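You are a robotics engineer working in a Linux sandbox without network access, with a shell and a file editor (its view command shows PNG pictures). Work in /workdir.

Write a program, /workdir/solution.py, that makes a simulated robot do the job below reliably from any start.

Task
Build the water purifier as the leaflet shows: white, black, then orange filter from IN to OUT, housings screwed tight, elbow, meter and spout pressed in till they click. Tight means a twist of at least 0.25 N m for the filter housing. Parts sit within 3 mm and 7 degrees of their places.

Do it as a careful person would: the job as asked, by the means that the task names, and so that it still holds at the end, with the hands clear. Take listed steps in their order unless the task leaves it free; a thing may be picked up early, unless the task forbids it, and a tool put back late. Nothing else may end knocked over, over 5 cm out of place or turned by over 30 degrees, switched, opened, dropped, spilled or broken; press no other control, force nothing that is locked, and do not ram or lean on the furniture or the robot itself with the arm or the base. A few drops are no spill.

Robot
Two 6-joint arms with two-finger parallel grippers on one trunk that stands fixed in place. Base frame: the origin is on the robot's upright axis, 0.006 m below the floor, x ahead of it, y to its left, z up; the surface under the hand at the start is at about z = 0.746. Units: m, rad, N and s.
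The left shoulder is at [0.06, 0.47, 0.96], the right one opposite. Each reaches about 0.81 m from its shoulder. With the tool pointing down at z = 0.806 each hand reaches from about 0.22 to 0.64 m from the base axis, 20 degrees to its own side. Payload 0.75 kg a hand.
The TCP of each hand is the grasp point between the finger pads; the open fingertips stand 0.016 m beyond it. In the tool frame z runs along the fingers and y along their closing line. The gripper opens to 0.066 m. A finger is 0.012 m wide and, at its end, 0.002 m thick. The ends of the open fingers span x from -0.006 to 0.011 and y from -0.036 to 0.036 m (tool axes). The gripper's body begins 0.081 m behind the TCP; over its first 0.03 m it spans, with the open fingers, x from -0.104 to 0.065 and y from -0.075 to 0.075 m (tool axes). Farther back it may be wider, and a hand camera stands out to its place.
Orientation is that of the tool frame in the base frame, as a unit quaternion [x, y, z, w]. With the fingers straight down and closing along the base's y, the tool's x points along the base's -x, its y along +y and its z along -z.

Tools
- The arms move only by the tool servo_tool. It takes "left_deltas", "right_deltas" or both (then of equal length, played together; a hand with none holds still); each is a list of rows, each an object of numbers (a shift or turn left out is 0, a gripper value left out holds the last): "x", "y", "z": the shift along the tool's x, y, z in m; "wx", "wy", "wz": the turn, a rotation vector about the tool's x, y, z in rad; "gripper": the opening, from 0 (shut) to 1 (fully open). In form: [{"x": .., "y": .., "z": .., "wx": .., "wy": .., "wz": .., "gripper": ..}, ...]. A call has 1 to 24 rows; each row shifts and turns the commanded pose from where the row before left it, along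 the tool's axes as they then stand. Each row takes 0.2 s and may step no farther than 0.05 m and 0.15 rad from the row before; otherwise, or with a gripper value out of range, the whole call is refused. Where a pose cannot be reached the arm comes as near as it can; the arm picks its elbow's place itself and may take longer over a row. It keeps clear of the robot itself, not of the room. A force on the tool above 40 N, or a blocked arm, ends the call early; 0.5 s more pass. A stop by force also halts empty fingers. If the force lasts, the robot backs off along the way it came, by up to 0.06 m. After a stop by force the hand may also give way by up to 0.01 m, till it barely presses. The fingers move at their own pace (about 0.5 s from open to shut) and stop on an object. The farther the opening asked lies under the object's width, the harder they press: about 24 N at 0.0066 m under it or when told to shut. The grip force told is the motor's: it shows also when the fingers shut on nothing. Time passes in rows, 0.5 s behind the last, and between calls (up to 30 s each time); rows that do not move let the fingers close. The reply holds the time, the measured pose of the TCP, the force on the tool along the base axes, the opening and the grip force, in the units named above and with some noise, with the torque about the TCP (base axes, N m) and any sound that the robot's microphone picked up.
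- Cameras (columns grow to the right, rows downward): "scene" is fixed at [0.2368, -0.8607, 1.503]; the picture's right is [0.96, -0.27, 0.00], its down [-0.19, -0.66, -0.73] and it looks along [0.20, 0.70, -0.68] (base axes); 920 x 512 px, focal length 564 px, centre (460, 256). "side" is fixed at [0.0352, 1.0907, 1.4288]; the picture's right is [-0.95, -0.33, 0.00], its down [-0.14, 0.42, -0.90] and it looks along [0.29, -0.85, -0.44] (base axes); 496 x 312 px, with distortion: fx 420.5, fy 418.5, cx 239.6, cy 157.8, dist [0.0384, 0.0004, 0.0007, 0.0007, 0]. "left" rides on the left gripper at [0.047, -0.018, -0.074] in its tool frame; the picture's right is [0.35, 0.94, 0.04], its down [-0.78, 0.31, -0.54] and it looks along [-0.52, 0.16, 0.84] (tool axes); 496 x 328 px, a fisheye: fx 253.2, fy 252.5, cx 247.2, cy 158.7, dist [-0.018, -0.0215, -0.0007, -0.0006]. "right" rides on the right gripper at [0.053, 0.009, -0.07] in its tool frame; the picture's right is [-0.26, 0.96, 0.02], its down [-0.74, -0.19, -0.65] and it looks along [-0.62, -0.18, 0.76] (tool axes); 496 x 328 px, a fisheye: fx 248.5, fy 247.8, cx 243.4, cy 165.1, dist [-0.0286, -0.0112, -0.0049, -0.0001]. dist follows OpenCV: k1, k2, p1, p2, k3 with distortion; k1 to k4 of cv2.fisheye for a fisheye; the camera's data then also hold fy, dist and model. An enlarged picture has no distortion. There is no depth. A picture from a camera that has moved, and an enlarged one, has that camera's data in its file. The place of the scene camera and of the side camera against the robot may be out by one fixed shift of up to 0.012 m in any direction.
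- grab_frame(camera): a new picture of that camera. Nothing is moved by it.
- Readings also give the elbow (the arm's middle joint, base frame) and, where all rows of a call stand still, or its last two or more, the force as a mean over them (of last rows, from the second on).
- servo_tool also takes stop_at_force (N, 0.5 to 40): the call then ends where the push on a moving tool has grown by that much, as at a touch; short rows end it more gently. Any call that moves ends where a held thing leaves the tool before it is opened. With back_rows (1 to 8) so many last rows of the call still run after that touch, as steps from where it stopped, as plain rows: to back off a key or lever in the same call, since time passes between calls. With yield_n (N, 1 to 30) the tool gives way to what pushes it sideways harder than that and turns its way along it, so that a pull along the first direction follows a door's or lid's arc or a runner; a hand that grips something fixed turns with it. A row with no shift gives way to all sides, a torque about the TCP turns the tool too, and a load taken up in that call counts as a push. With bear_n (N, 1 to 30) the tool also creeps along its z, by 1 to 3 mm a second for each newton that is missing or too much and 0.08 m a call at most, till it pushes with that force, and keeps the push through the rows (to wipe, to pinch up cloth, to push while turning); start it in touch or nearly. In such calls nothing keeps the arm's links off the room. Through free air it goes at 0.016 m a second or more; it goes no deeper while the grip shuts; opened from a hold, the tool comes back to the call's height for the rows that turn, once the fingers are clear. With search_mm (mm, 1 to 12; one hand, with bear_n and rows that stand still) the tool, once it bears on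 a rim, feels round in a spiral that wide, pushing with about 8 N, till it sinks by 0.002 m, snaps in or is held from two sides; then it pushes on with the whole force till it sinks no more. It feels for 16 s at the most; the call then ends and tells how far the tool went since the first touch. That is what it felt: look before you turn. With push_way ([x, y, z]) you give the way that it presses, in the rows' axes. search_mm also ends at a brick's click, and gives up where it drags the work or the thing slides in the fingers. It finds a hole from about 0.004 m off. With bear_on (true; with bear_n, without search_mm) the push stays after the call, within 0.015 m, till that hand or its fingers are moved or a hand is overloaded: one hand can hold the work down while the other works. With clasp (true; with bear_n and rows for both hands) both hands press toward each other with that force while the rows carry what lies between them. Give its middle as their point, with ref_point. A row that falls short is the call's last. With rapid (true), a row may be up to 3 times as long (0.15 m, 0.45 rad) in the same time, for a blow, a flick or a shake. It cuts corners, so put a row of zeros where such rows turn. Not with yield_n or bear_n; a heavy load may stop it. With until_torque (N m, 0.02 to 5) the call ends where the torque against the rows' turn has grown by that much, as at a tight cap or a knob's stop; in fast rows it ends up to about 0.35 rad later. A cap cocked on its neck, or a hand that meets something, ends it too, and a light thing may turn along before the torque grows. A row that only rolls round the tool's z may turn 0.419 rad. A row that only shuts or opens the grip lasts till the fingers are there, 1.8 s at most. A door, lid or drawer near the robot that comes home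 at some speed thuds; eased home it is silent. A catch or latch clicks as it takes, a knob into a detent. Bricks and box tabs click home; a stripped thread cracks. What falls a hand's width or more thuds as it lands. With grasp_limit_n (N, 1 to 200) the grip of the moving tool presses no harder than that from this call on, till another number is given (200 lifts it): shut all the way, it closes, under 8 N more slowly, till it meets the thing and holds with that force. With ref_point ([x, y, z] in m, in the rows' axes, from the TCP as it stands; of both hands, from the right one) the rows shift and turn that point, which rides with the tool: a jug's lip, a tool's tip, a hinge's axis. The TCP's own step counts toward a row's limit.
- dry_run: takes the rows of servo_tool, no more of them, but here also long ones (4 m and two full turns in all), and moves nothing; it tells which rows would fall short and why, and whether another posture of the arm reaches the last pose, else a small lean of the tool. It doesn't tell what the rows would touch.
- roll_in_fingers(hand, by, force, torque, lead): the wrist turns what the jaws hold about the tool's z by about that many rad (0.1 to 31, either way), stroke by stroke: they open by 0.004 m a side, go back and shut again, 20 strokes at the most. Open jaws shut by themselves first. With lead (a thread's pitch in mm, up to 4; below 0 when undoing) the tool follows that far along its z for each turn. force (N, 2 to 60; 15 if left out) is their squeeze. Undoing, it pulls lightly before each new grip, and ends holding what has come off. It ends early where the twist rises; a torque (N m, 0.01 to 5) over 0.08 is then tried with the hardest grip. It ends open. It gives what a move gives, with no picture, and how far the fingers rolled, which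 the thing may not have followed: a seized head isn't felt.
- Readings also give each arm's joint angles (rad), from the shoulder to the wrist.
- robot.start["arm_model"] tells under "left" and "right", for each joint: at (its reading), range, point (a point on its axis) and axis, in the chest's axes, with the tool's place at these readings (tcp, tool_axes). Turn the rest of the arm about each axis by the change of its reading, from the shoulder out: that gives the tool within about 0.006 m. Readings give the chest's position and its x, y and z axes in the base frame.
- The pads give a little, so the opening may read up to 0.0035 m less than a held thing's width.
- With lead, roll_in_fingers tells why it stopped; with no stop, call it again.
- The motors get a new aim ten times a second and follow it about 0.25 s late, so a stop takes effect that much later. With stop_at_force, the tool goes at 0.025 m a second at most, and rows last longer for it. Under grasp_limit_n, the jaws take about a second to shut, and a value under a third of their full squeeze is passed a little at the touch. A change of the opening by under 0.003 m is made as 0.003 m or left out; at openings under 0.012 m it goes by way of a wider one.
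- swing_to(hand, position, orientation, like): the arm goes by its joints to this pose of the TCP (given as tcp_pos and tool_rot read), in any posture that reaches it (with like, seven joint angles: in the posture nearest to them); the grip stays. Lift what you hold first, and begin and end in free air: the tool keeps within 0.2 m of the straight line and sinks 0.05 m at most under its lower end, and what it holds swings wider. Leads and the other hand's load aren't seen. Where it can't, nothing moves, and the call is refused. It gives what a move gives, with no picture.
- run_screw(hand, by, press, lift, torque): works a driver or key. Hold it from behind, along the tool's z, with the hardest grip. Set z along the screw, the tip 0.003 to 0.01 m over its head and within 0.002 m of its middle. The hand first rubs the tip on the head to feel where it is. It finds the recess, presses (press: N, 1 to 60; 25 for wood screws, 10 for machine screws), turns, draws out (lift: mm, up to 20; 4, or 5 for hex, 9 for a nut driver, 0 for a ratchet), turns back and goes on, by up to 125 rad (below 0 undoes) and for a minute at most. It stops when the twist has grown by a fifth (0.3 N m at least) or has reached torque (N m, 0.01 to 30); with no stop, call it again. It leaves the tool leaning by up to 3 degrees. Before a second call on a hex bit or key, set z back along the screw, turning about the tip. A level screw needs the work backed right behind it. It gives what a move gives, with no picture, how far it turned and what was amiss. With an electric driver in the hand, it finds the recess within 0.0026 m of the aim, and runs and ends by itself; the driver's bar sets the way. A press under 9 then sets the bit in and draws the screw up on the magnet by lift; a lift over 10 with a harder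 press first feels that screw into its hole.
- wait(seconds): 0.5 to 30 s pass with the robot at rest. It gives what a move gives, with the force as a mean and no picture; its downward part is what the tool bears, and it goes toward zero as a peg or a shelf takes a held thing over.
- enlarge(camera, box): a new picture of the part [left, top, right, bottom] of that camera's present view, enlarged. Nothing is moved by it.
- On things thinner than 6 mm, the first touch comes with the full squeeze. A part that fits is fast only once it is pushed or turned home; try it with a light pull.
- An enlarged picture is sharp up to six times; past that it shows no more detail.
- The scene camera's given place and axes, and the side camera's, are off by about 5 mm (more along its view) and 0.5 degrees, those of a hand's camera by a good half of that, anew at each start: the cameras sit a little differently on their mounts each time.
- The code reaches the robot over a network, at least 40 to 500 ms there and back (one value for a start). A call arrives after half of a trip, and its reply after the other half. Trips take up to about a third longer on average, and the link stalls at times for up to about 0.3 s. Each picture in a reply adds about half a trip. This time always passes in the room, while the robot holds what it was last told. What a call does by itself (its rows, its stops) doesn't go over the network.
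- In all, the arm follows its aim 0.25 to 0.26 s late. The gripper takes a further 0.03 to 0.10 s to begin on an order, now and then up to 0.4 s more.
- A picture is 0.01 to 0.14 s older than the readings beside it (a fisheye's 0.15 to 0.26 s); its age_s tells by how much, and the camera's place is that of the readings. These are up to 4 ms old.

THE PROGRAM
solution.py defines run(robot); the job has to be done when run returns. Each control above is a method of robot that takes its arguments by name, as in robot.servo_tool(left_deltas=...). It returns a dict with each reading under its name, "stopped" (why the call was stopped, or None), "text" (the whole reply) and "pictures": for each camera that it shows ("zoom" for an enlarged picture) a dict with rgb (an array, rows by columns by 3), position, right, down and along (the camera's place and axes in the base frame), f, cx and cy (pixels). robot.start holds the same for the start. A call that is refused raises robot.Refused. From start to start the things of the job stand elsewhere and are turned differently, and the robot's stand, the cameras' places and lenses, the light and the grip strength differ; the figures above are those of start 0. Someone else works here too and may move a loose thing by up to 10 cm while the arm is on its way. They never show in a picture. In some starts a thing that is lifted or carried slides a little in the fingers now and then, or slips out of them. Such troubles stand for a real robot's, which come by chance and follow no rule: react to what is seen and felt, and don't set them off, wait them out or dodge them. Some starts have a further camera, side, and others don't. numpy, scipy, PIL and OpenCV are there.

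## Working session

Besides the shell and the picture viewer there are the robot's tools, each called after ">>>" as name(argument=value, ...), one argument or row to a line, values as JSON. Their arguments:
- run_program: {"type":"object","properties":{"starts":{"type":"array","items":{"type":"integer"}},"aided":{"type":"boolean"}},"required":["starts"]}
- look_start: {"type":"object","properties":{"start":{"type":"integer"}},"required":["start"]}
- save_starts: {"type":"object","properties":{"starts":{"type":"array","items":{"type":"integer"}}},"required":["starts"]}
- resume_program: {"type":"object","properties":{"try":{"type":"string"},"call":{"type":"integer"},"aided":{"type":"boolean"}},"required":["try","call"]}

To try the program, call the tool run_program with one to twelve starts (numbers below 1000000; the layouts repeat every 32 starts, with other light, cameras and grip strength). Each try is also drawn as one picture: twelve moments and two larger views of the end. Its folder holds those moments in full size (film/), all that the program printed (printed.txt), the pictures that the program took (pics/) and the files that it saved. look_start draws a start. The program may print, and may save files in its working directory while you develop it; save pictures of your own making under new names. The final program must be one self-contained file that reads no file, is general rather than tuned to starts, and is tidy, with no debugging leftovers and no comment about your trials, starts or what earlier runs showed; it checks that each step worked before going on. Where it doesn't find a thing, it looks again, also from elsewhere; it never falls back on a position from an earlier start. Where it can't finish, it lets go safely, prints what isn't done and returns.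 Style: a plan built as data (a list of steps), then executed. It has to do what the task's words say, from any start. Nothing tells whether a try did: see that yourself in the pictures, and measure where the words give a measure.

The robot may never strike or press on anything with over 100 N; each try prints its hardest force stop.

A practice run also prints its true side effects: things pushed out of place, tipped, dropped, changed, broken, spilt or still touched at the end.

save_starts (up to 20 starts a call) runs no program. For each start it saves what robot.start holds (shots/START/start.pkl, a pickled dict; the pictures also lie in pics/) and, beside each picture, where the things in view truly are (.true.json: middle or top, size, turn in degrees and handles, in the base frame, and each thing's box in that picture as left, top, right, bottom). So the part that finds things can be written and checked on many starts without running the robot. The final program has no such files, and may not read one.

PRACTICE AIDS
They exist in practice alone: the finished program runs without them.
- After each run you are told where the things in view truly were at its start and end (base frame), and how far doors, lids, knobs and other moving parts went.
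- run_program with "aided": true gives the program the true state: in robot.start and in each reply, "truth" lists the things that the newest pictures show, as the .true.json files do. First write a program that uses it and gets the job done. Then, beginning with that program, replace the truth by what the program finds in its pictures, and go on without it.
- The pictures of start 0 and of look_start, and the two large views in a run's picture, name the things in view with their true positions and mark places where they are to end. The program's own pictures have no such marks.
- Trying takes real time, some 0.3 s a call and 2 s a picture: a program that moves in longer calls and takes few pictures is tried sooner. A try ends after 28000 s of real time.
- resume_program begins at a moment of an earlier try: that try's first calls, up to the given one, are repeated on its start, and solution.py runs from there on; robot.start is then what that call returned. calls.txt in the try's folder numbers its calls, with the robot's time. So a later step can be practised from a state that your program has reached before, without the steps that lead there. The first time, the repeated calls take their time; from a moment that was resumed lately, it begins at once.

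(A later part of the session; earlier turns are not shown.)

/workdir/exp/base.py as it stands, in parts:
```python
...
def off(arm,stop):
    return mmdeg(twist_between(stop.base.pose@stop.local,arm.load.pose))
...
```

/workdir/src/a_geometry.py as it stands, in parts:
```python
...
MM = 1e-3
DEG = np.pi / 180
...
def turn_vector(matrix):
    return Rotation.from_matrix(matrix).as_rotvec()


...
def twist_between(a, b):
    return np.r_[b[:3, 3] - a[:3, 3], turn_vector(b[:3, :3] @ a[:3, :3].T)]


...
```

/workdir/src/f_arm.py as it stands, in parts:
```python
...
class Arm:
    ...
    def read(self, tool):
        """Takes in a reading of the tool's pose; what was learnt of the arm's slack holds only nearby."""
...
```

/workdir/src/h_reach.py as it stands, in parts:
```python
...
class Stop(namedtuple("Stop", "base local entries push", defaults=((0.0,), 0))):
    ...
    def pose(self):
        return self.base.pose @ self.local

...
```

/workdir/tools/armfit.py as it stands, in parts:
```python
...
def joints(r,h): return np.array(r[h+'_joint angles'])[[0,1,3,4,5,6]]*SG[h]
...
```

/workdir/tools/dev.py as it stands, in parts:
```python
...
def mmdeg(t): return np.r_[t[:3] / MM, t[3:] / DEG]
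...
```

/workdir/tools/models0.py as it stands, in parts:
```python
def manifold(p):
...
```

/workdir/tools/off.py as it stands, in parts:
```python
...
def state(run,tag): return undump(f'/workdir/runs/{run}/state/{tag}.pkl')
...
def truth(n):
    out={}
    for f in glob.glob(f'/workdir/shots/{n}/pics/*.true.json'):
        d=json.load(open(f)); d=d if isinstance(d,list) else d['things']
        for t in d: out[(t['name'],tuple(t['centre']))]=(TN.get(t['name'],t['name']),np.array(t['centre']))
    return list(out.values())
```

```bash
cd /workdir && cat tools/dev.py tools/log.sh tools/fits.py tools/mont.py tools/off.py tools/ed.py exp/full.py tools/build.sh; ls runs | tail -8; cat /tmp/t.py
```

```text
# ---- development wrapper (not part of the final program)
import os, sys, time, pickle, types, traceback, resource, io, re
np.set_printoptions(precision=1, suppress=True, linewidth=220)
DEV = types.SimpleNamespace(log=open('log.txt', 'w', buffering=1), calls=0, t=0.0, pics=0, n=0, data=[], last=None, truth=None, words=None)
def dlog(*a): print('%4d %6.1f' % (DEV.calls, DEV.t), *a, file=DEV.log)
class Spy:
    def __init__(s, robot): s._r = robot; s.start = robot.start; s.Refused = robot.Refused
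    def __getattr__(s, name):
        if name.startswith('_'): raise AttributeError(name)
        f = getattr(s._r, name)
        def call(**k):
            DEV.calls += 1; r = f(**k); DEV.t = r.get('time', DEV.t); DEV.pics += name == 'enlarge'
            if 'time' in r: DEV.last = {a: b for a, b in r.items() if a not in ('pictures', 'truth')}
            if r.get('truth'): DEV.truth = r['truth']
            if r.get('stopped'): dlog('STOPPED', r['stopped'])
            if r.get('heard'): dlog('SOUND', r['heard'])
            return r
        return call
def overlay(v, shape, places, screens, text, size=360):
    ss = [v.sight(shape, p, screens) for p in places]; px = np.vstack([s.pixels for s in ss])
    if not len(px): return
    lo, hi = px.min(0), px.max(0); c = (lo + hi) / 2; r = (hi - lo).max() * .6 + 12; k = size / (2 * r); off = size / 2 - k * c
    im = cv2.warpAffine(v.image.clip(0, 255).astype(np.uint8), np.array([[k, 0, off[0]], [0, k, off[1]]]), (size, size), flags=cv2.INTER_CUBIC)
    for s, col in zip(ss, ((0, 255, 255), (255, 0, 255))):
        for x, y in np.round(s.pixels * k + off).astype(int):
            if 0 <= x < size - 1 and 0 <= y < size: im[y, x:x + 2] = col
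    cv2.putText(im, text, (2, 12), 0, .42, (255, 255, 0), 1); os.makedirs('fit', exist_ok=True); DEV.n += 1
    cv2.imwrite('fit/%04d_%03d.jpg' % (DEV.calls, DEV.n % 1000), im[..., ::-1], [cv2.IMWRITE_JPEG_QUALITY, 92])
def patch(cls, name):
    def deco(f):
        old = getattr(cls, name); setattr(cls, name, lambda *a, **k: f(old, *a, **k)); return f
    return deco
def mmdeg(t): return np.r_[t[:3] / MM, t[3:] / DEG]
@patch(View, 'find')
def _(old, v, shape, expected, doubt, screens=()):
    f = old(v, shape, expected, doubt, screens); DEV.fit = (f, shape, expected, screens); return f
def _seen(cell, v, name, ok):
    cam = [n for n, c in cell.cameras.items() if c is v.camera][0]
    if DEV.fit is None: return
    f, shape, expected, screens = DEV.fit
    t = '%s %s %s' % (cam, name, ok) + (' e%.2f c%.2f s%.2f' % (f.edge_share, f.colour_share, f.seen_share) if f else '')
    dlog('   see', t, mmdeg(twist_between(expected, f.pose)) if f else '')
    overlay(v, shape, [expected] + ([f.pose] if f else []), screens, '%d ' % DEV.calls + t)
@patch(Cell, 'see')
def _(old, cell, v, thing):
    DEV.fit = None; ok = old(cell, v, thing); _seen(cell, v, thing.name, ok); return ok
@patch(Cell, 'see_fingers')
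def _(old, cell, v, arm):
    DEV.fit = None; ok = old(cell, v, arm); _seen(cell, v, 'fingers', ok); return ok
@patch(Cell, 'search')
def _(old, cell, name, v, things, *a, **k):
    t = time.process_time(); old(cell, name, v, things, *a, **k)
    dlog('  search', name, things[0].name, '%d/%d' % (sum(bool(x.parent) for x in things), len(things)), '%.1fs' % (time.process_time() - t))
@patch(Mover, 'follow')
def _(old, w, arm, path, push=None, **k):
    q0 = arm.joints.read.copy(); off = arm.joints.offsets.copy(); r = old(w, arm, path, push, **k); s = arm.side
    dlog('  move', s, len(path), 'err', mmdeg(twist_between(tool_at(s, path[-1]), tool_at(s, arm.q))), 'F', np.array(r[s + '_contact_force']), 'T', r[s + '_wrist_torque'], 'op %.1f' % (arm.opening / MM), '' if push is None else 'push %s' % push)
    DEV.data.append(dict(call=DEV.calls, side=s, q0=q0, path=path - off, q=arm.joints.read.copy(), cmd=arm.drive.command.copy(), push=push, F=r[s + '_contact_force'], T=r[s + '_wrist_torque'], load=arm.load and arm.load.name))
    return r
class _P(pickle.Pickler):
    def persistent_id(s, o):
        if isinstance(o, Spy): return 'robot'
        if isinstance(o, type) and globals().get(o.__name__) is o and o.__module__ == Cell.__module__: return o.__name__
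class _U(pickle.Unpickler):
    def persistent_load(s, p): return s.robot if p == 'robot' else globals()[p]
def dump(worker, tag):
    lenses = worker.cell.lenses; worker.cell.lenses = {n: {**c, 'rgb': c['rgb'].shape} for n, c in lenses.items()}
    os.makedirs('state', exist_ok=True)
    with open('state/%s.pkl' % tag, 'wb') as f: _P(f).dump((worker, DEV.calls, DEV.last))
    worker.cell.lenses = lenses
def undump(path, robot=None):
    u = _U(open(path, 'rb')); u.robot = robot; worker, DEV.calls, DEV.last = u.load()
    worker.cell.lenses = {n: {**c, 'rgb': np.zeros(c['rgb'], np.uint8)} for n, c in worker.cell.lenses.items()}
    return worker
def finish():
    pickle.dump(DEV.data, open('moves.pkl', 'wb'))
    s = 'calls %d pics %d sim %.0fs cpu %.0fs mem %dMB' % (DEV.calls, DEV.pics, DEV.t, time.process_time(), resource.getrusage(0).ru_maxrss / 1024); dlog(s); print(s)
import fcntl, ctypes
@patch(Cell, 'survey')
def _(old, cell, name, v):
    if name in HANDS: return old(cell, name, v)
    with open('/tmp/survey%d.lock' % (os.getpid() % 2), 'w') as f:
        fcntl.flock(f, fcntl.LOCK_EX); old(cell, name, v); v.layers.clear(); ctypes.CDLL('libc.so.6').malloc_trim(0)

def P(x,y,z,yaw=0): return pose(np.array([x,y,z])*MM,turn(yaw*DEG*Z))
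def rel(c,t):
    p=inverse(c.manifold.pose)@t.pose; return np.r_[p[:3,3]/MM,np.arcsin(p[:2,2].clip(-1,1))/DEG,yaw_of(p[:3,0])/DEG]
def snap(w,tag,point,radius=.06,cams=None):
    os.makedirs('snap',exist_ok=True)
    for name in cams or w.cell.fixed_cameras:
        v=w.cell.photo(name,point,radius)
        if v: cv2.imwrite('snap/%04d_%s_%s.jpg'%(DEV.calls,tag,name),v.image.clip(0,255).astype(np.uint8)[...,::-1])
def tilt_of(h): return np.arccos(np.clip(-h[2,2],-1,1))/DEG
@patch(Trouble,'__init__')
def _(old,e,text): old(e,text); dlog('TROUBLE',text); DEV.troubles.append('%d:%s'%(DEV.calls,text.replace('the ','')[:60]))
DEV.troubles=[]
_next_leg=next_leg
def next_leg(cell,things,goal,*a):
    t=time.process_time(); cost,leg=_next_leg(cell,things,goal,*a)
    dlog('LEG',things[0].name,'%.1f'%cost,'%.1fs'%(time.process_time()-t),*([leg.arm.side,'held' if leg.arm.load else '','tilt %.0f>%.0f'%(tilt_of(leg.thing.pose@leg.hold.frame),tilt_of(leg.stop.pose@leg.hold.frame)),'w%.0f'%(leg.hold.width/MM),'from',leg.thing.middle/MM,'to',leg.stop.local[:3,3]/MM,'yaw %.0f'%(yaw_of(leg.stop.local[:3,0])/DEG),leg.last] if leg else []))
    return cost,leg
@patch(Mover,'glide')
def _(old,w,arm,hand,push=None):
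    r=old(w,arm,hand,push)
    if arm.load and norm((arm.load.pose-w.cell.manifold.pose)[:2,3])<.16: dlog('      at',rel(w.cell,arm.load))
    return r
@patch(Mover,'set_opening')
def _(old,w,arm,o):
    old(w,arm,o)
    if o==0: DEV.shut=arm.opening
@patch(Handler,'close_on')
def _(old,w,leg):
    d=mmdeg(twist_between(pose(),inverse(leg.thing.pose@leg.hold.frame)@leg.arm.hand.pose))
    try: old(w,leg)
    finally: dlog('CLOSED',leg.thing.name,'op %.1f of %.1f'%(DEV.shut/MM,leg.hold.width/MM),d)
@patch(Handler,'see_load')
def _(old,w,arm,*a):
    b=inverse(arm.load.local); r=old(w,arm,*a); dlog('  INHAND',arm.load.name,mmdeg(twist_between(b,inverse(arm.load.local)))); return r
@patch(Handler,'see_at')
def _(old,w,t,*a):
    r=old(w,t,*a); dlog('SEEN',t.name,r,rel(w.cell,t) if t.parent else None); return r
@patch(Builder,'swivel')
def _(old,w,leg,place,a,b,push=None,**k):
    r,got=old(w,leg,place,a,b,push,**k)
    if push is not None: dlog('TURN %.0f>%.0f got %.1f'%(a/DEG,b/DEG,got/DEG),'z %.1f'%rel(w.cell,leg.thing)[2],'T',r[leg.arm.side+'_wrist_torque'])
    return r,got
def run_steps(robot,steps,w=None,final=True,first=0):
    w=w or Builder(Spy(robot)); res='DONE'
    try:
        for i,step in enumerate(steps,first):
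            dlog('STEP',i,step.words); m=attempt(w,step); dump(w,'s%d'%i)
            if i==3: dlog('MISSING',[t.name for t in w.cell.things if not t.parent])
            if m: res='FAILED %d %s'%(i,step.words); attempt(w,WITHDRAW); break
    except Exception: res='CRASH '+traceback.format_exc()[-500:]; dump(w,'crash')
    dlog(res); print(res,'|'.join(DEV.troubles)[:600])
    if final: snap(w,'end',apply(w.cell.manifold.pose,np.array([-.03,0,.05])),.19)
    finish(); return w
#!/bin/bash
# log.sh run lo hi [all]: log lines without moves and good manifold fits
if [ -n "$4" ]; then pat='XXXX'; else pat='  move|see .* manifold True'; fi
awk -v a=$2 -v b=$3 '$1>=a && $1<=b {$2=""; print}' /workdir/runs/$1/log.txt | sed 's/ move/  move/' | grep -Ev "$pat" | tr -s ' ' | cut -c1-150
# fits.py cols width pattern run... : montage of the overlays whose log line matches
import sys,re,glob,subprocess
cols,w,pat=sys.argv[1:4]; fs=[]
for run in sys.argv[4:]:
    lo,hi=0,9999
    if ':' in run: run,lo,hi=run.split(':'); lo,hi=int(lo),int(hi)
    cnt={}
    for l in open(f'/workdir/runs/{run}/log.txt'):
        p=l.split()
        if len(p)>2 and p[2]=='see':
            n=int(p[0]); k=cnt.get(n,0); cnt[n]=k+1; g=sorted(glob.glob(f'/workdir/runs/{run}/fit/{n:04d}_*'))
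            if re.search(pat,l) and lo<=n<=hi and k<len(g): fs.append(g[k])
print(len(fs),' '.join(f.split('/')[3][9:]+':'+f.split('/')[-1][:4].lstrip('0') for f in fs[:40])); subprocess.run(['python3','/workdir/tools/mont.py',cols,w]+fs[:40])
# mont.py cols width files... -> v/a.png
import sys,cv2,numpy as np
cols,w=int(sys.argv[1]),int(sys.argv[2]); ims=[cv2.imread(f) for f in sys.argv[3:]]
ims=[cv2.resize(i,(w,int(i.shape[0]*w/i.shape[1])),interpolation=cv2.INTER_AREA if i.shape[1]>w else cv2.INTER_CUBIC) for i in ims]
h=max(i.shape[0] for i in ims); M=np.zeros((h*((len(ims)+cols-1)//cols),w*min(cols,len(ims)),3),np.uint8)
for k,i in enumerate(ims): M[k//cols*h:k//cols*h+i.shape[0],k%cols*w:k%cols*w+w]=i
cv2.imwrite('/workdir/v/a.png',M)
import os; os.environ['OMP_NUM_THREADS']='1'; os.environ['OPENBLAS_NUM_THREADS']='1'
os.makedirs('/tmp/off',exist_ok=True); os.chdir('/tmp/off')
exec(open('/workdir/tools/lib.py').read()); exec(compile(open('/workdir/tools/dev.py').read(),'dev.py','exec'))
def pic(run,n,name='zoom'):
    p=glob.glob(f'/workdir/runs/{run}/pics/{n:03d}_{name}.png')[0]; d=json.load(open(p[:-4]+'.json')); d={k:np.array(v) if isinstance(v,list) else v for k,v in d.items()}; d['rgb']=cv2.imread(p)[...,::-1].copy(); return d
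def state(run,tag): return undump(f'/workdir/runs/{run}/state/{tag}.pkl')
class Fake:
    Refused=Exception
    def __init__(s,run,n=0): s.run=run; s.files=sorted(glob.glob(f'/workdir/runs/{run}/pics/*_zoom.png')); s.i=n
    def enlarge(s,camera,box): s.i+=1; return {'pictures':{'zoom':pic(s.run,int(os.path.basename(s.files[s.i-1])[:3]))}}
TN={'sealing ring':'ring','filter plug':'plug','inlet strainer':'strainer','flow restrictor':'restrictor','filter housing':'housing','inlet elbow':'elbow','pressure meter':'meter'}
def truth(n):
    out={}
    for f in glob.glob(f'/workdir/shots/{n}/pics/*.true.json'):
        d=json.load(open(f)); d=d if isinstance(d,list) else d['things']
        for t in d: out[(t['name'],tuple(t['centre']))]=(TN.get(t['name'],t['name']),np.array(t['centre']))
    return list(out.values())
def sub(f,a,b,n=1):
    f='/workdir/'+f; s=open(f).read(); assert s.count(a)>=1,(f,a); assert n==0 or s.count(a)==1,('many',f,a); open(f,'w').write(s.replace(a,b))
def between(f,a,b,new):
    f='/workdir/'+f; s=open(f).read(); i=s.index(a); j=s.index(b,i+1) if b else len(s); open(f,'w').write(s[:i]+new+s[j:])
ATTEMPTS=5
def run(robot):
    run_steps(robot,PLAN)
#!/bin/bash
# build.sh [experiment files]: solution.py = sources (+ dev wrapper + experiment)
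cd /workdir
if [ -z "$1" ]; then cat src/[a-z]_*.py > solution.py; else cat src/[a-z]_*.py tools/dev.py "$@" > solution.py; fi
python3 -c "compile(open('solution.py').read(),'solution.py','exec')" && wc -l solution.py
018_start3
018_start5
019_start5
019_start6
020_start0
020_start1
020_start3
020_start4
exec(open('/workdir/tools/off.py').read())
Worker=Builder
def desc(C,i,k):
    arm,h=C.options[k]; H=C.stops[i].pose@C.azimuths[C.costs[i,k].argmin()]@h.frame
    return '%d'%tilt_of(H)
def where(c,s): return 'p%d@%d'%(s.local[1,3]/MM,yaw_of(s.local[:3,0])/DEG) if s.base is c.manifold else ('m' if s.local[2,3]>.0298 and s.local[2,2]>.9 else 'L' if s.local[2,2]<.9 else '')
def fresh(n):
    w=state(f'008_start{n}','cal'); c=w.cell
    for t in c.things: t.depth,t.fitted,t.clicked=SOCKET_DEPTH,False,False
    c.mark_ground(); return w,c
if __name__=='__main__':
 for n in map(int,sys.argv[1:]):
    w,c=fresh(n); out=[]; t0=time.process_time()
    for step in PLAN:
        if not(step.arguments and isinstance(step.arguments[0],Seat)): continue
        seat=step.arguments[0]; name=seat.part; goal=seat.stop(c); res=[]
        ts=[t for t in c.loose if t.name==name]
        if not ts or not goal.base.parent: out.append(name+' missing'); continue
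        for relay in (0,1):
            for t in ts:
                C=Carries(c,t,[goal]+(relay_stops(c,t) if relay else [])); cost,leg=C.best(); res.append((cost,t,C))
            cost,t,C=min(res,key=lambda r:r[0])
            if cost<4.3: break
        if cost>3.6 or name=='spout': out.append('%s %.1f'%(name[:3],cost)+('' if cost==np.inf else '('+'|'.join(C.options[k][0].side[0]+desc(C,a,k)+'>'+desc(C,b,k)+(' z%d'%(apply(C.options[k][1].frame,.012*Z)[2]/MM) if name=='spout' else '')+(where(c,C.stops[b]) if b>1 else '') for a,k,b in C.chain()[1])+')'))
        t.set(goal.base,seat.home,spreads(0,0))
    print(n,'%.0fs'%(time.process_time()-t0),' '.join(out))
```

```bash
cd /workdir && tools/log.sh 020_start0 196 240; echo; tools/log.sh 020_start3 40 90 all | grep -v '^[0-9]* move' | head -60
```

```text
196 at [ -0.1 90.6 27.7 -0. 0.1 -169.7]
197 at [ -0.1 91.1 26.9 -0. -0.1 -169.8]
198 at [ -2.4 87.6 18.3 0.6 0.6 -169.7]
199 at [ -0.4 90.7 16.7 0.6 0.3 -169.9]
200 at [ 1.1 92.5 16.7 0.1 -0.2 -170.2]
201 at [ -0.7 90.3 16. 0.1 -0. -169.9]
202 at [ -0.7 90.5 16.1 -0.1 -0.2 -170.1]
205 see scene white filter True e0.87 c0.99 s0.59 [-0.1 -0.9 -0.9 1. 0.1 -0.1]
206 see side white filter True e0.92 c0.74 s0.88 [-0. 0.5 1.8 0.8 -0.2 -0.5]
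207 see right white filter True e0.71 c0.93 s1.00 [-0.1 -0.1 0.4 -0. 0.4 -0.2]
207 SEEN white filter True [ -0.1 90.3 16.4 -0.2 -0.3 -169.1]
207 STEP 9 set the black filter on its spigot
207 LEG black filter 2.0 0.0s right tilt 20>20 w38 from [ 592.9 -467. 795.7] to [ 0. 0. 16.] yaw 20 True
211 see right black filter True e0.77 c0.94 s1.00 [ 0. -0.4 -1.7 0.2 0. -0. ]
213 see right black filter True e0.76 c0.89 s1.00 [-0.1 0.1 -1.3 0.2 0. -0. ]
217 CLOSED black filter op 36.2 of 38.5 [-1.2 0.3 1.4 -0.2 -0.3 -0.1]
219 see right black filter False e0.72 c0.02 s1.00 [-1. -1.9 -2.5 1.5 -0.6 -0.4]
220 see right black filter True e0.84 c0.66 s0.94 [ -5.4 36.7 5.6 -23.5 -3.9 2.3]
220 INHAND black filter [ 1.4 -1. -1. -11.5 -15.2 0. ]
220 LEG black filter 2.0 0.0s right held tilt 20>38 w37 from [ 580.9 -461.4 830.5] to [ 0. 0. 16.] yaw 10 True
222 at [ 0.4 -1.1 45.3 -0.2 0.1 9.9]
223 see right manifold None e0.76 c0.06 s0.27 [ 0.7 -0.1 0.3 0.1 0.1 0.1]
224 see scene black filter False e0.31 c0.51 s0.70 [11.5 -3.1 -3.2 -0.9 6.4 -4.6]
225 see side black filter True e0.57 c0.85 s0.36 [-24.4 -3.4 7.1 3.3 -9. 11.8]
226 see right manifold None e0.77 c0.06 s0.27 [ 0.5 -0.5 0.2 0.2 0.1 0.1]
226 see right black filter True e0.55 c0.80 s0.94 [-0.7 2. -2.4 -0.6 -0.4 0.8]
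226 INHAND black filter [-1.5 -0.1 2.3 -0.3 14.7 -0.3]
226 TROUBLE the black filter slid in the fingers
226 LEG black filter inf 0.5s
226 TROUBLE no place to put the black filter down
226 LEG black filter inf 0.5s
226 TROUBLE no place to put the black filter down
226 LEG black filter inf 0.5s
226 TROUBLE no place to put the black filter down
226 LEG black filter inf 0.5s
226 TROUBLE no place to put the black filter down
226 TROUBLE no place to put the black filter down
226 TROUBLE no place to put the black filter down
226 TROUBLE no place to put the black filter down
226 TROUBLE no place to put the black filter down
226 TROUBLE no place to put the black filter down
226 FAILED 9 set the black filter on its spigot
228 calls 228 pics 105 sim 281s cpu 25s mem 277MB

45 search side housing 1/1 0.7s
46 see scene manifold True e0.91 c0.89 s1.00 [ 0. 0.1 0. -0.2 0. 0. ]
47 see side manifold True e0.91 c0.50 s1.00 [ 1.8 -14.2 23.8 0.2 0.2 0.1]
47 STEP 1 learn the errors of the left arm
50 see left fingers True e0.99 c1.00 s1.00 [ 1. -0.1 6.5 -0.1 -0.1 -0. ]
50 see left manifold True e0.82 c0.21 s1.00 [-23. -1.7 -6.7 0.8 -1.1 0.5]
53 see left fingers True e0.99 c1.00 s1.00 [-0. -0.1 0.4 -0. -0.2 0.1]
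53 see left manifold True e0.83 c0.32 s0.78 [18.3 -1.9 9.4 0.4 1.8 0.4]
56 see left fingers True e0.98 c1.00 s1.00 [ 0. -0.2 0.5 -0. -0.1 -0.1]
56 see left manifold True e0.81 c0.23 s0.98 [-1.4 2. 1.4 -0.4 0.2 0.4]
59 see left fingers True e0.99 c0.94 s1.00 [-0.1 -0.1 0.4 -0.1 -0.2 -0.1]
59 see left manifold True e0.86 c0.16 s0.81 [ 7.7 5.7 -0.5 -1.1 0.1 0.2]
62 see left manifold True e0.80 c0.29 s0.99 [ 0.2 -0.4 -0.5 -0.3 -0.6 0.1]
66 see left manifold True e0.77 c0.31 s0.91 [ 0.4 0.6 -0.6 -0.1 0.4 0.5]
69 see left manifold True e0.77 c0.29 s0.96 [ 0. 1.1 0.8 -0.1 0.3 0.4]
69 STEP 2 learn the errors of the right arm
75 see right fingers True e1.00 c0.98 s1.00 [-1.3 0.9 -3. -0.1 0.2 0. ]
75 see right manifold True e0.85 c0.39 s0.96 [-13.4 -7. 5.6 -1. -2.1 0.1]
78 see right fingers True e1.00 c0.55 s1.00 [-0. 0. 0. -0.1 0.3 0. ]
78 see right manifold False e0.54 c0.05 s0.79 [-16.5 10.4 -4.3 -1. -0.1 -2.1]
81 see right fingers True e1.00 c0.96 s1.00 [-0. 0.1 -0.3 0. 0.2 0. ]
81 see right manifold False e0.87 c0.15 s0.83 [-11.6 19.4 -7. -2.4 -0.3 -2.5]
84 see right fingers True e0.98 c0.48 s1.00 [-0.1 0. 0. -0.1 0.3 -0.1]
84 see right manifold True e0.86 c0.32 s0.99 [-1.8 0.5 7. 0.1 1. 1. ]
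87 see right manifold True e0.82 c0.59 s0.85 [13.9 1.6 0.5 0.5 1.9 0.2]
```

```bash
cd /workdir && python3 tools/fits.py 4 360 'black filter' 020_start0:207:230; tools/log.sh 020_start3 87 130 all | grep 'see' | head -30; tools/log.sh 018_start3 69 95 all | grep see
```

```text
7 0:211 0:213 0:219 0:220 0:224 0:225 0:226
87 see right manifold True e0.82 c0.59 s0.85 [13.9 1.6 0.5 0.5 1.9 0.2]
91 see right manifold False e0.55 c0.13 s0.74 [-14.1 -0.8 -1.7 0.1 -1.1 -1.5]
94 see right manifold False e0.64 c0.30 s0.98 [ -2.6 0.9 -13.9 1.4 -0.4 -0.7]
94 TROUBLE the right hand's camera did not see the manifold often enough
99 see right fingers True e0.97 c0.99 s1.00 [-0. 0. -0.1 -0.1 -0.2 -0.1]
99 see right manifold True e0.74 c0.30 s0.91 [ 2. -1.6 -8.3 0.4 -0.4 0.4]
102 see right fingers True e1.00 c0.96 s1.00 [-0. 0. 0.1 -0.1 -0.1 -0.1]
102 see right manifold False e0.53 c0.05 s0.99 [-5.9 10.6 0. -1.3 -1.3 -0.9]
105 see right fingers True e0.99 c0.84 s1.00 [-0.1 0.1 -0.1 -0.1 -0.1 -0.1]
105 see right manifold True e0.85 c0.28 s1.00 [ 2.1 -0.3 3.4 0.2 0.4 0.8]
108 see right fingers True e0.99 c0.98 s1.00 [-0. 0. 0.1 -0. -0.1 -0.1]
108 see right manifold True e0.80 c0.53 s0.70 [ 0.9 1.5 0.9 0.5 0.3 -0.4]
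112 see right manifold False e0.54 c0.15 s0.93 [-8.8 -2.6 -1.4 0.4 -0.9 -0.7]
115 see right manifold False e0.85 c0.48 s0.96 [-1.2 6.6 8.2 -0.9 -1.2 -0.6]
118 see right manifold False e0.78 c0.19 s0.99 [-2.8 -0.8 -9.3 0.4 -1.1 -0.9]
118 TROUBLE the right hand's camera did not see the manifold often enough
123 see right fingers True e0.97 c0.99 s1.00 [-0. 0. -0. -0.1 -0.2 -0. ]
123 see right manifold True e0.76 c0.29 s0.90 [ 0.7 -1.1 -2.4 -0.2 -0.3 -0. ]
126 see right fingers True e0.97 c0.94 s1.00 [ 0. -0. 0.1 -0.1 -0.1 -0.1]
126 see right manifold False e0.56 c0.06 s0.99 [-6.5 11.6 0.4 -1.5 -1.3 -0.8]
129 see right fingers True e1.00 c0.78 s1.00 [-0.1 0.1 -0.1 -0.1 -0.1 -0. ]
129 see right manifold True e0.84 c0.33 s1.00 [ 1. -1.1 2.8 0.2 0.3 0.8]
71 see right fingers True e1.00 c0.71 s1.00 [ 0. -0. 0.2 -0. 0.1 -0. ]
71 see right manifold True e0.84 c0.93 s0.64 [-0.7 -0.2 -0.5 0. -0.4 0. ]
74 see right manifold True e0.84 c0.58 s0.86 [ 0.1 -0.9 -0.8 -0. 0.2 0.1]
78 see right manifold True e0.91 c0.32 s0.76 [-0.1 0.5 -0. -0.2 -0.3 -0.1]
81 see right manifold True e0.84 c0.18 s1.00 [-0.8 0.3 0. 0.2 -0. -0.2]
84 see right strainer True e0.98 c0.93 s1.00 [ 1. -0.5 -1.7 0. -0. -0. ]
86 see right strainer True e0.89 c0.94 s1.00 [-0.3 0.2 -0.3 0.1 0.1 0.1]
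92 see right strainer True e0.99 c0.93 s0.69 [ 0.2 0.3 3.8 -3.3 0.4 0.3]
95 see right manifold True e0.82 c0.93 s0.54 [ 0.7 -0.6 -1.1 0.2 0.3 0.2]
```

View /workdir/v/a.png

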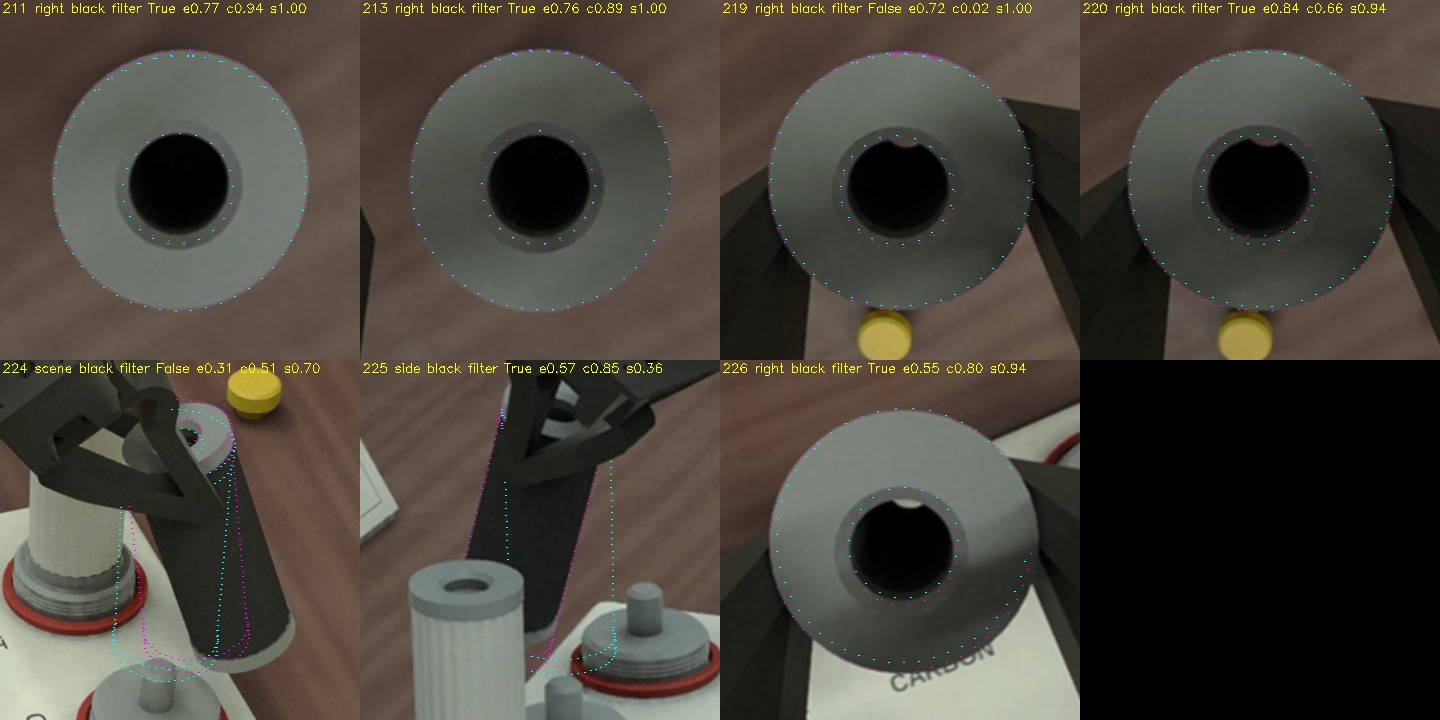

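```bash
cd /workdir && python3 tools/fits.py 4 360 'right manifold' 020_start3:70:100; grep -h INHAND runs/01[89]*/log.txt runs/020*/log.txt | tr -d '[]' | awk '{n=NF; m=0; for(i=n-5;i<=n;i++){a=$i<0?-$i:$i; if(a>m)m=a}; if(m>1.8) print}' | tr -s ' '; grep -hc INHAND runs/01[89]*/log.txt runs/020*/log.txt | xargs
```

```text
8 3:75 3:78 3:81 3:84 3:87 3:91 3:94 3:99
 92 160.0 INHAND strainer -0.7 -0.3 0.9 -1.5 3. -0. 
 105 176.4 INHAND strainer 0.2 0.1 -0.3 0.8 -2.6 0.1
 177 274.5 INHAND spout -0.3 -0.2 -0.3 -0.1 2.9 -1.8
 192 294.6 INHAND spout -0.4 0.1 0.1 1.3 -2.9 -0.3
 232 353.3 INHAND elbow 0.7 0.3 0.8 0.2 2.2 0.8
 174 247.4 INHAND spout -0.1 2.4 1.4 0. -0.1 -0.1
 179 253.9 INHAND spout -0.2 -0.7 -1. 0. -0.5 -2.1
 233 331.2 INHAND elbow 0. 0.9 1.3 -0.4 2.3 -0.3
 164 243.4 INHAND spout 0. 0.1 3.1 -1.4 -0.5 0.8
 170 249.4 INHAND spout -0.2 0.1 -4.2 0.9 0.8 0.1
 104 136.1 INHAND ring 2.3 0.4 0.6 -0.3 0.8 -0.9
 220 275.1 INHAND black filter 1.4 -1. -1. -11.5 -15.2 0. 
 226 280.6 INHAND black filter -1.5 -0.1 2.3 -0.3 14.7 -0.3
 199 265.2 INHAND white filter -2.1 0.6 0.7 0.1 -0.9 0.2
 311 403.6 INHAND plug -0.3 0.4 0.5 -4.4 -0.5 0.5
 342 437.9 INHAND plug 2. -1.3 -1.3 3.4 6. 0.1
 347 444.0 INHAND plug -1.6 1.2 1.1 -1.9 -1.3 0.1
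 382 493.9 INHAND plug 0.1 -0.2 -0.2 2.5 2.9 -0. 
 592 828.7 INHAND housing -2.8 -1.1 -2.1 -0. -0.4 -0.4
 599 837.3 INHAND housing 1.8 0.6 2.6 0.1 -0.3 0.5
 631 865.2 INHAND housing 12.1 0.1 -45. 1.2 -4.2 -0.8
 655 899.5 INHAND housing 10.9 -1.1 -30.2 -0.9 -5.7 -2.2
12 8 14 12 10 32 0 4
```

View /workdir/v/a.png

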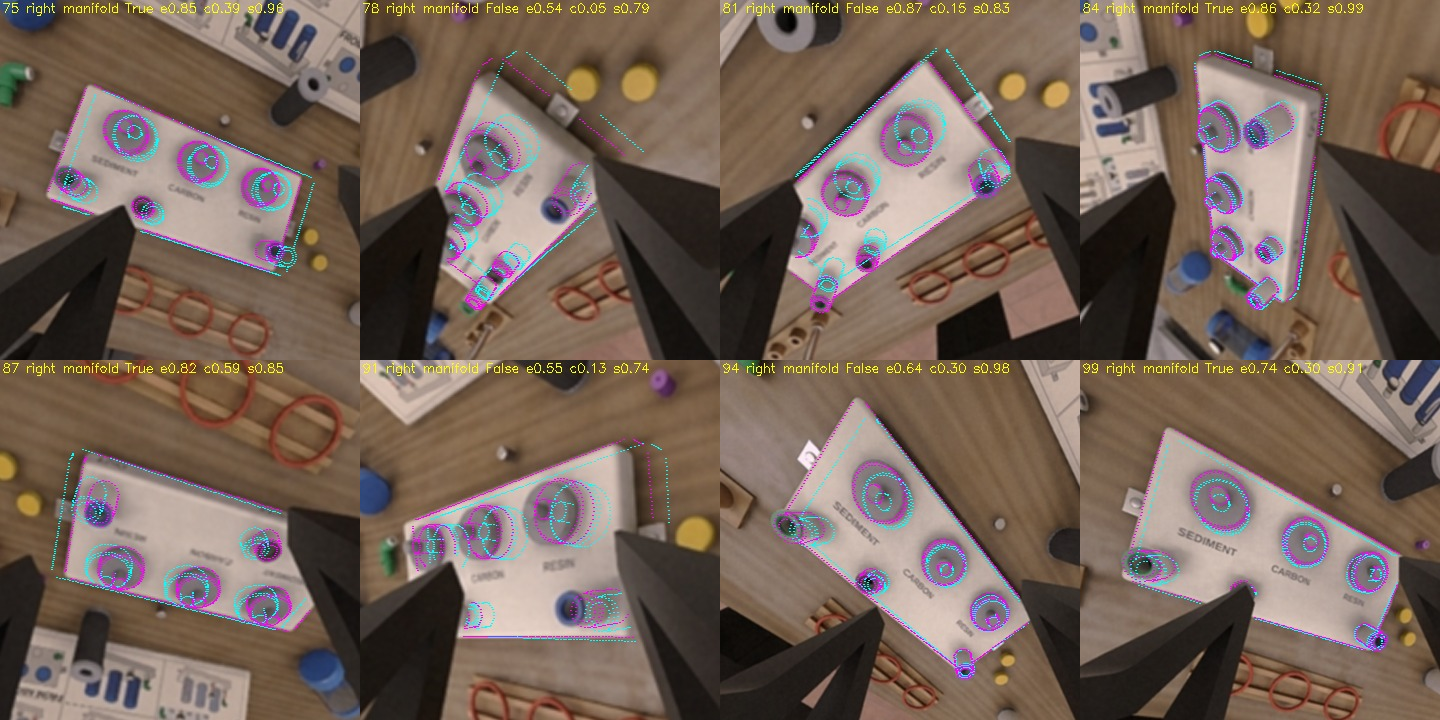

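```bash
cd /workdir && ls runs/018_start3/state runs/020_start3/state; cat > /tmp/a.py <<'E'
exec(open('/workdir/tools/off.py').read())
np.set_printoptions(precision=2)
Worker=Builder
for run,tag in (('008_start3','cal'),('018_start3','s1'),('018_start3','s2'),('020_start3','s0'),('020_start3','s1'),('020_start3','s2')):
    try: w=state(run,tag)
    except Exception as e: print(run,tag,e); continue
    c=w.cell; print(run,tag,'man',c.manifold.pose[:3,3]/MM,turn_vector(c.manifold.pose[:3,:3])/DEG,'table',round(c.table.pose[2,3]/MM,1))
    print('   sd', np.sqrt(np.diag(c.estimate.covariance)[c.manifold.index])*[1e3,1e3,1e3,57,57,57], np.sqrt(np.diag(c.estimate.covariance)[c.table.index])[2]*1e3)
    for a in c.arms.values(): print('   ',a.side,a.joints.offsets/DEG,mmdeg(twist_between(a.mount,a.camera.local)))
print([t for t in truth(3) if 'manifold' in t[0]])
E
python3 /tmp/a.py; tools/log.sh 020_start3 0 48 all | cut -c1-100
```

```text
runs/018_start3/state:
s0.pkl
s1.pkl
s16.pkl
s17.pkl
s18.pkl
s19.pkl
s2.pkl
s3.pkl

runs/020_start3/state:
s0.pkl
s1.pkl
s2.pkl
008_start3 cal man [502.94 -94.59 776.48] [0.08 0.03 7.36] table 746.4
   sd [0.64 0.69 0.29 0.06 0.07 0.13] 1.3865943538905552
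    left [-0.04  0.02  0.41  0.52  0.51 -0.93] [ 3.49 -2.18 -5.57  0.33 -0.01  0.07]
    right [ 1.74  0.58 -0.34 -3.39 -0.28  1.05] [-1.81  1.08  2.89  0.07  0.2   0.16]
018_start3 s1 man [503.43 -93.07 777.81] [-0.05  0.03  7.18] table 747.6
   sd [0.89 0.88 0.3  0.07 0.08 0.15] 2.1289878706836456
    left [ 0.06 -0.19  0.69  0.61  0.39 -0.68] [ 3.41 -2.11 -6.18  0.27  0.06  0.01]
    right [0. 0. 0. 0. 0. 0.] [0. 0. 0. 0. 0. 0.]
018_start3 s2 man [502.89 -94.12 776.58] [0.02 0.07 7.36] table 746.3
   sd [0.63 0.67 0.29 0.06 0.07 0.13] 1.3703211159237145
    left [-0.05 -0.01  0.55  0.6   0.39 -0.93] [ 3.42 -2.02 -6.07  0.37  0.03  0.03]
    right [ 1.78  0.6  -0.39 -3.37 -0.27  1.06] [-1.84  0.95  2.89  0.04  0.17  0.15]
020_start3 s0 man [ 487.25 -115.13  781.71] [0.02 0.02 7.13] table 751.6
   sd [1.01 1.15 0.3  0.09 0.09 0.23] 6.458669834436694
    left [0. 0. 0. 0. 0. 0.] [0. 0. 0. 0. 0. 0.]
    right [0. 0. 0. 0. 0. 0.] [0. 0. 0. 0. 0. 0.]
020_start3 s1 man [ 487.2  -113.57  777.32] [-0.03  0.02  6.76] table 747.4
   sd [0.96 1.02 0.3  0.09 0.09 0.21] 3.7806423711485966
    left [-1.89  0.36 -0.29  0.34  0.38 -2.02] [ 3.64 -1.37 -4.4   0.82 -0.23  0.19]
    right [0. 0. 0. 0. 0. 0.] [0. 0. 0. 0. 0. 0.]
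020_start3 s2 man [ 490.65 -109.43  767.42] [0.02 0.14 6.78] table 737.9
   sd [0.88 0.91 0.3  0.08 0.09 0.18] 2.1915223157886365
    left [-1.44  1.17 -0.28  0.31  0.21 -1.77] [ 3.62 -1.6  -4.55  0.69 -0.13  0.15]
    right [ 0.75 -0.4   1.99 -2.08 -0.19  0.37] [-1.41  1.29  2.92  0.74  0.03  0.24]
[]
0 STEP 0 look over the table
1 move left 19 err [ 0.5 -0.7 0.9 0.1 0.2 0. ] F [3.9 6.5 3.3] T [0.17, -0.12, 0.04] op 66.0
3 move right 25 err [-0.7 2. 1.3 -0.2 0.1 0.2] F [-1.2 -6.7 4.2] T [0.06, -0.09, -0.01] op 66.0
8 search scene manifold 1/1 1.4s
12 search scene leaflet 1/1 0.4s
15 search scene housing 2/3 0.6s
16 search scene white filter 1/1 0.2s
18 search scene black filter 1/1 0.2s
19 search scene orange filter 1/1 0.2s
22 search scene ring 3/3 0.2s
23 search scene meter 1/1 0.2s
26 search scene plug 3/3 0.4s
27 search scene elbow 1/1 0.4s
28 search scene restrictor 1/1 0.2s
29 search scene strainer 1/1 0.4s
30 search scene holder 1/1 1.3s
45 search side housing 1/1 0.7s
46 see scene manifold True e0.91 c0.89 s1.00 [ 0. 0.1 0. -0.2 0. 0. ]
47 see side manifold True e0.91 c0.50 s1.00 [ 1.8 -14.2 23.8 0.2 0.2 0.1]
47 STEP 1 learn the errors of the left arm
```

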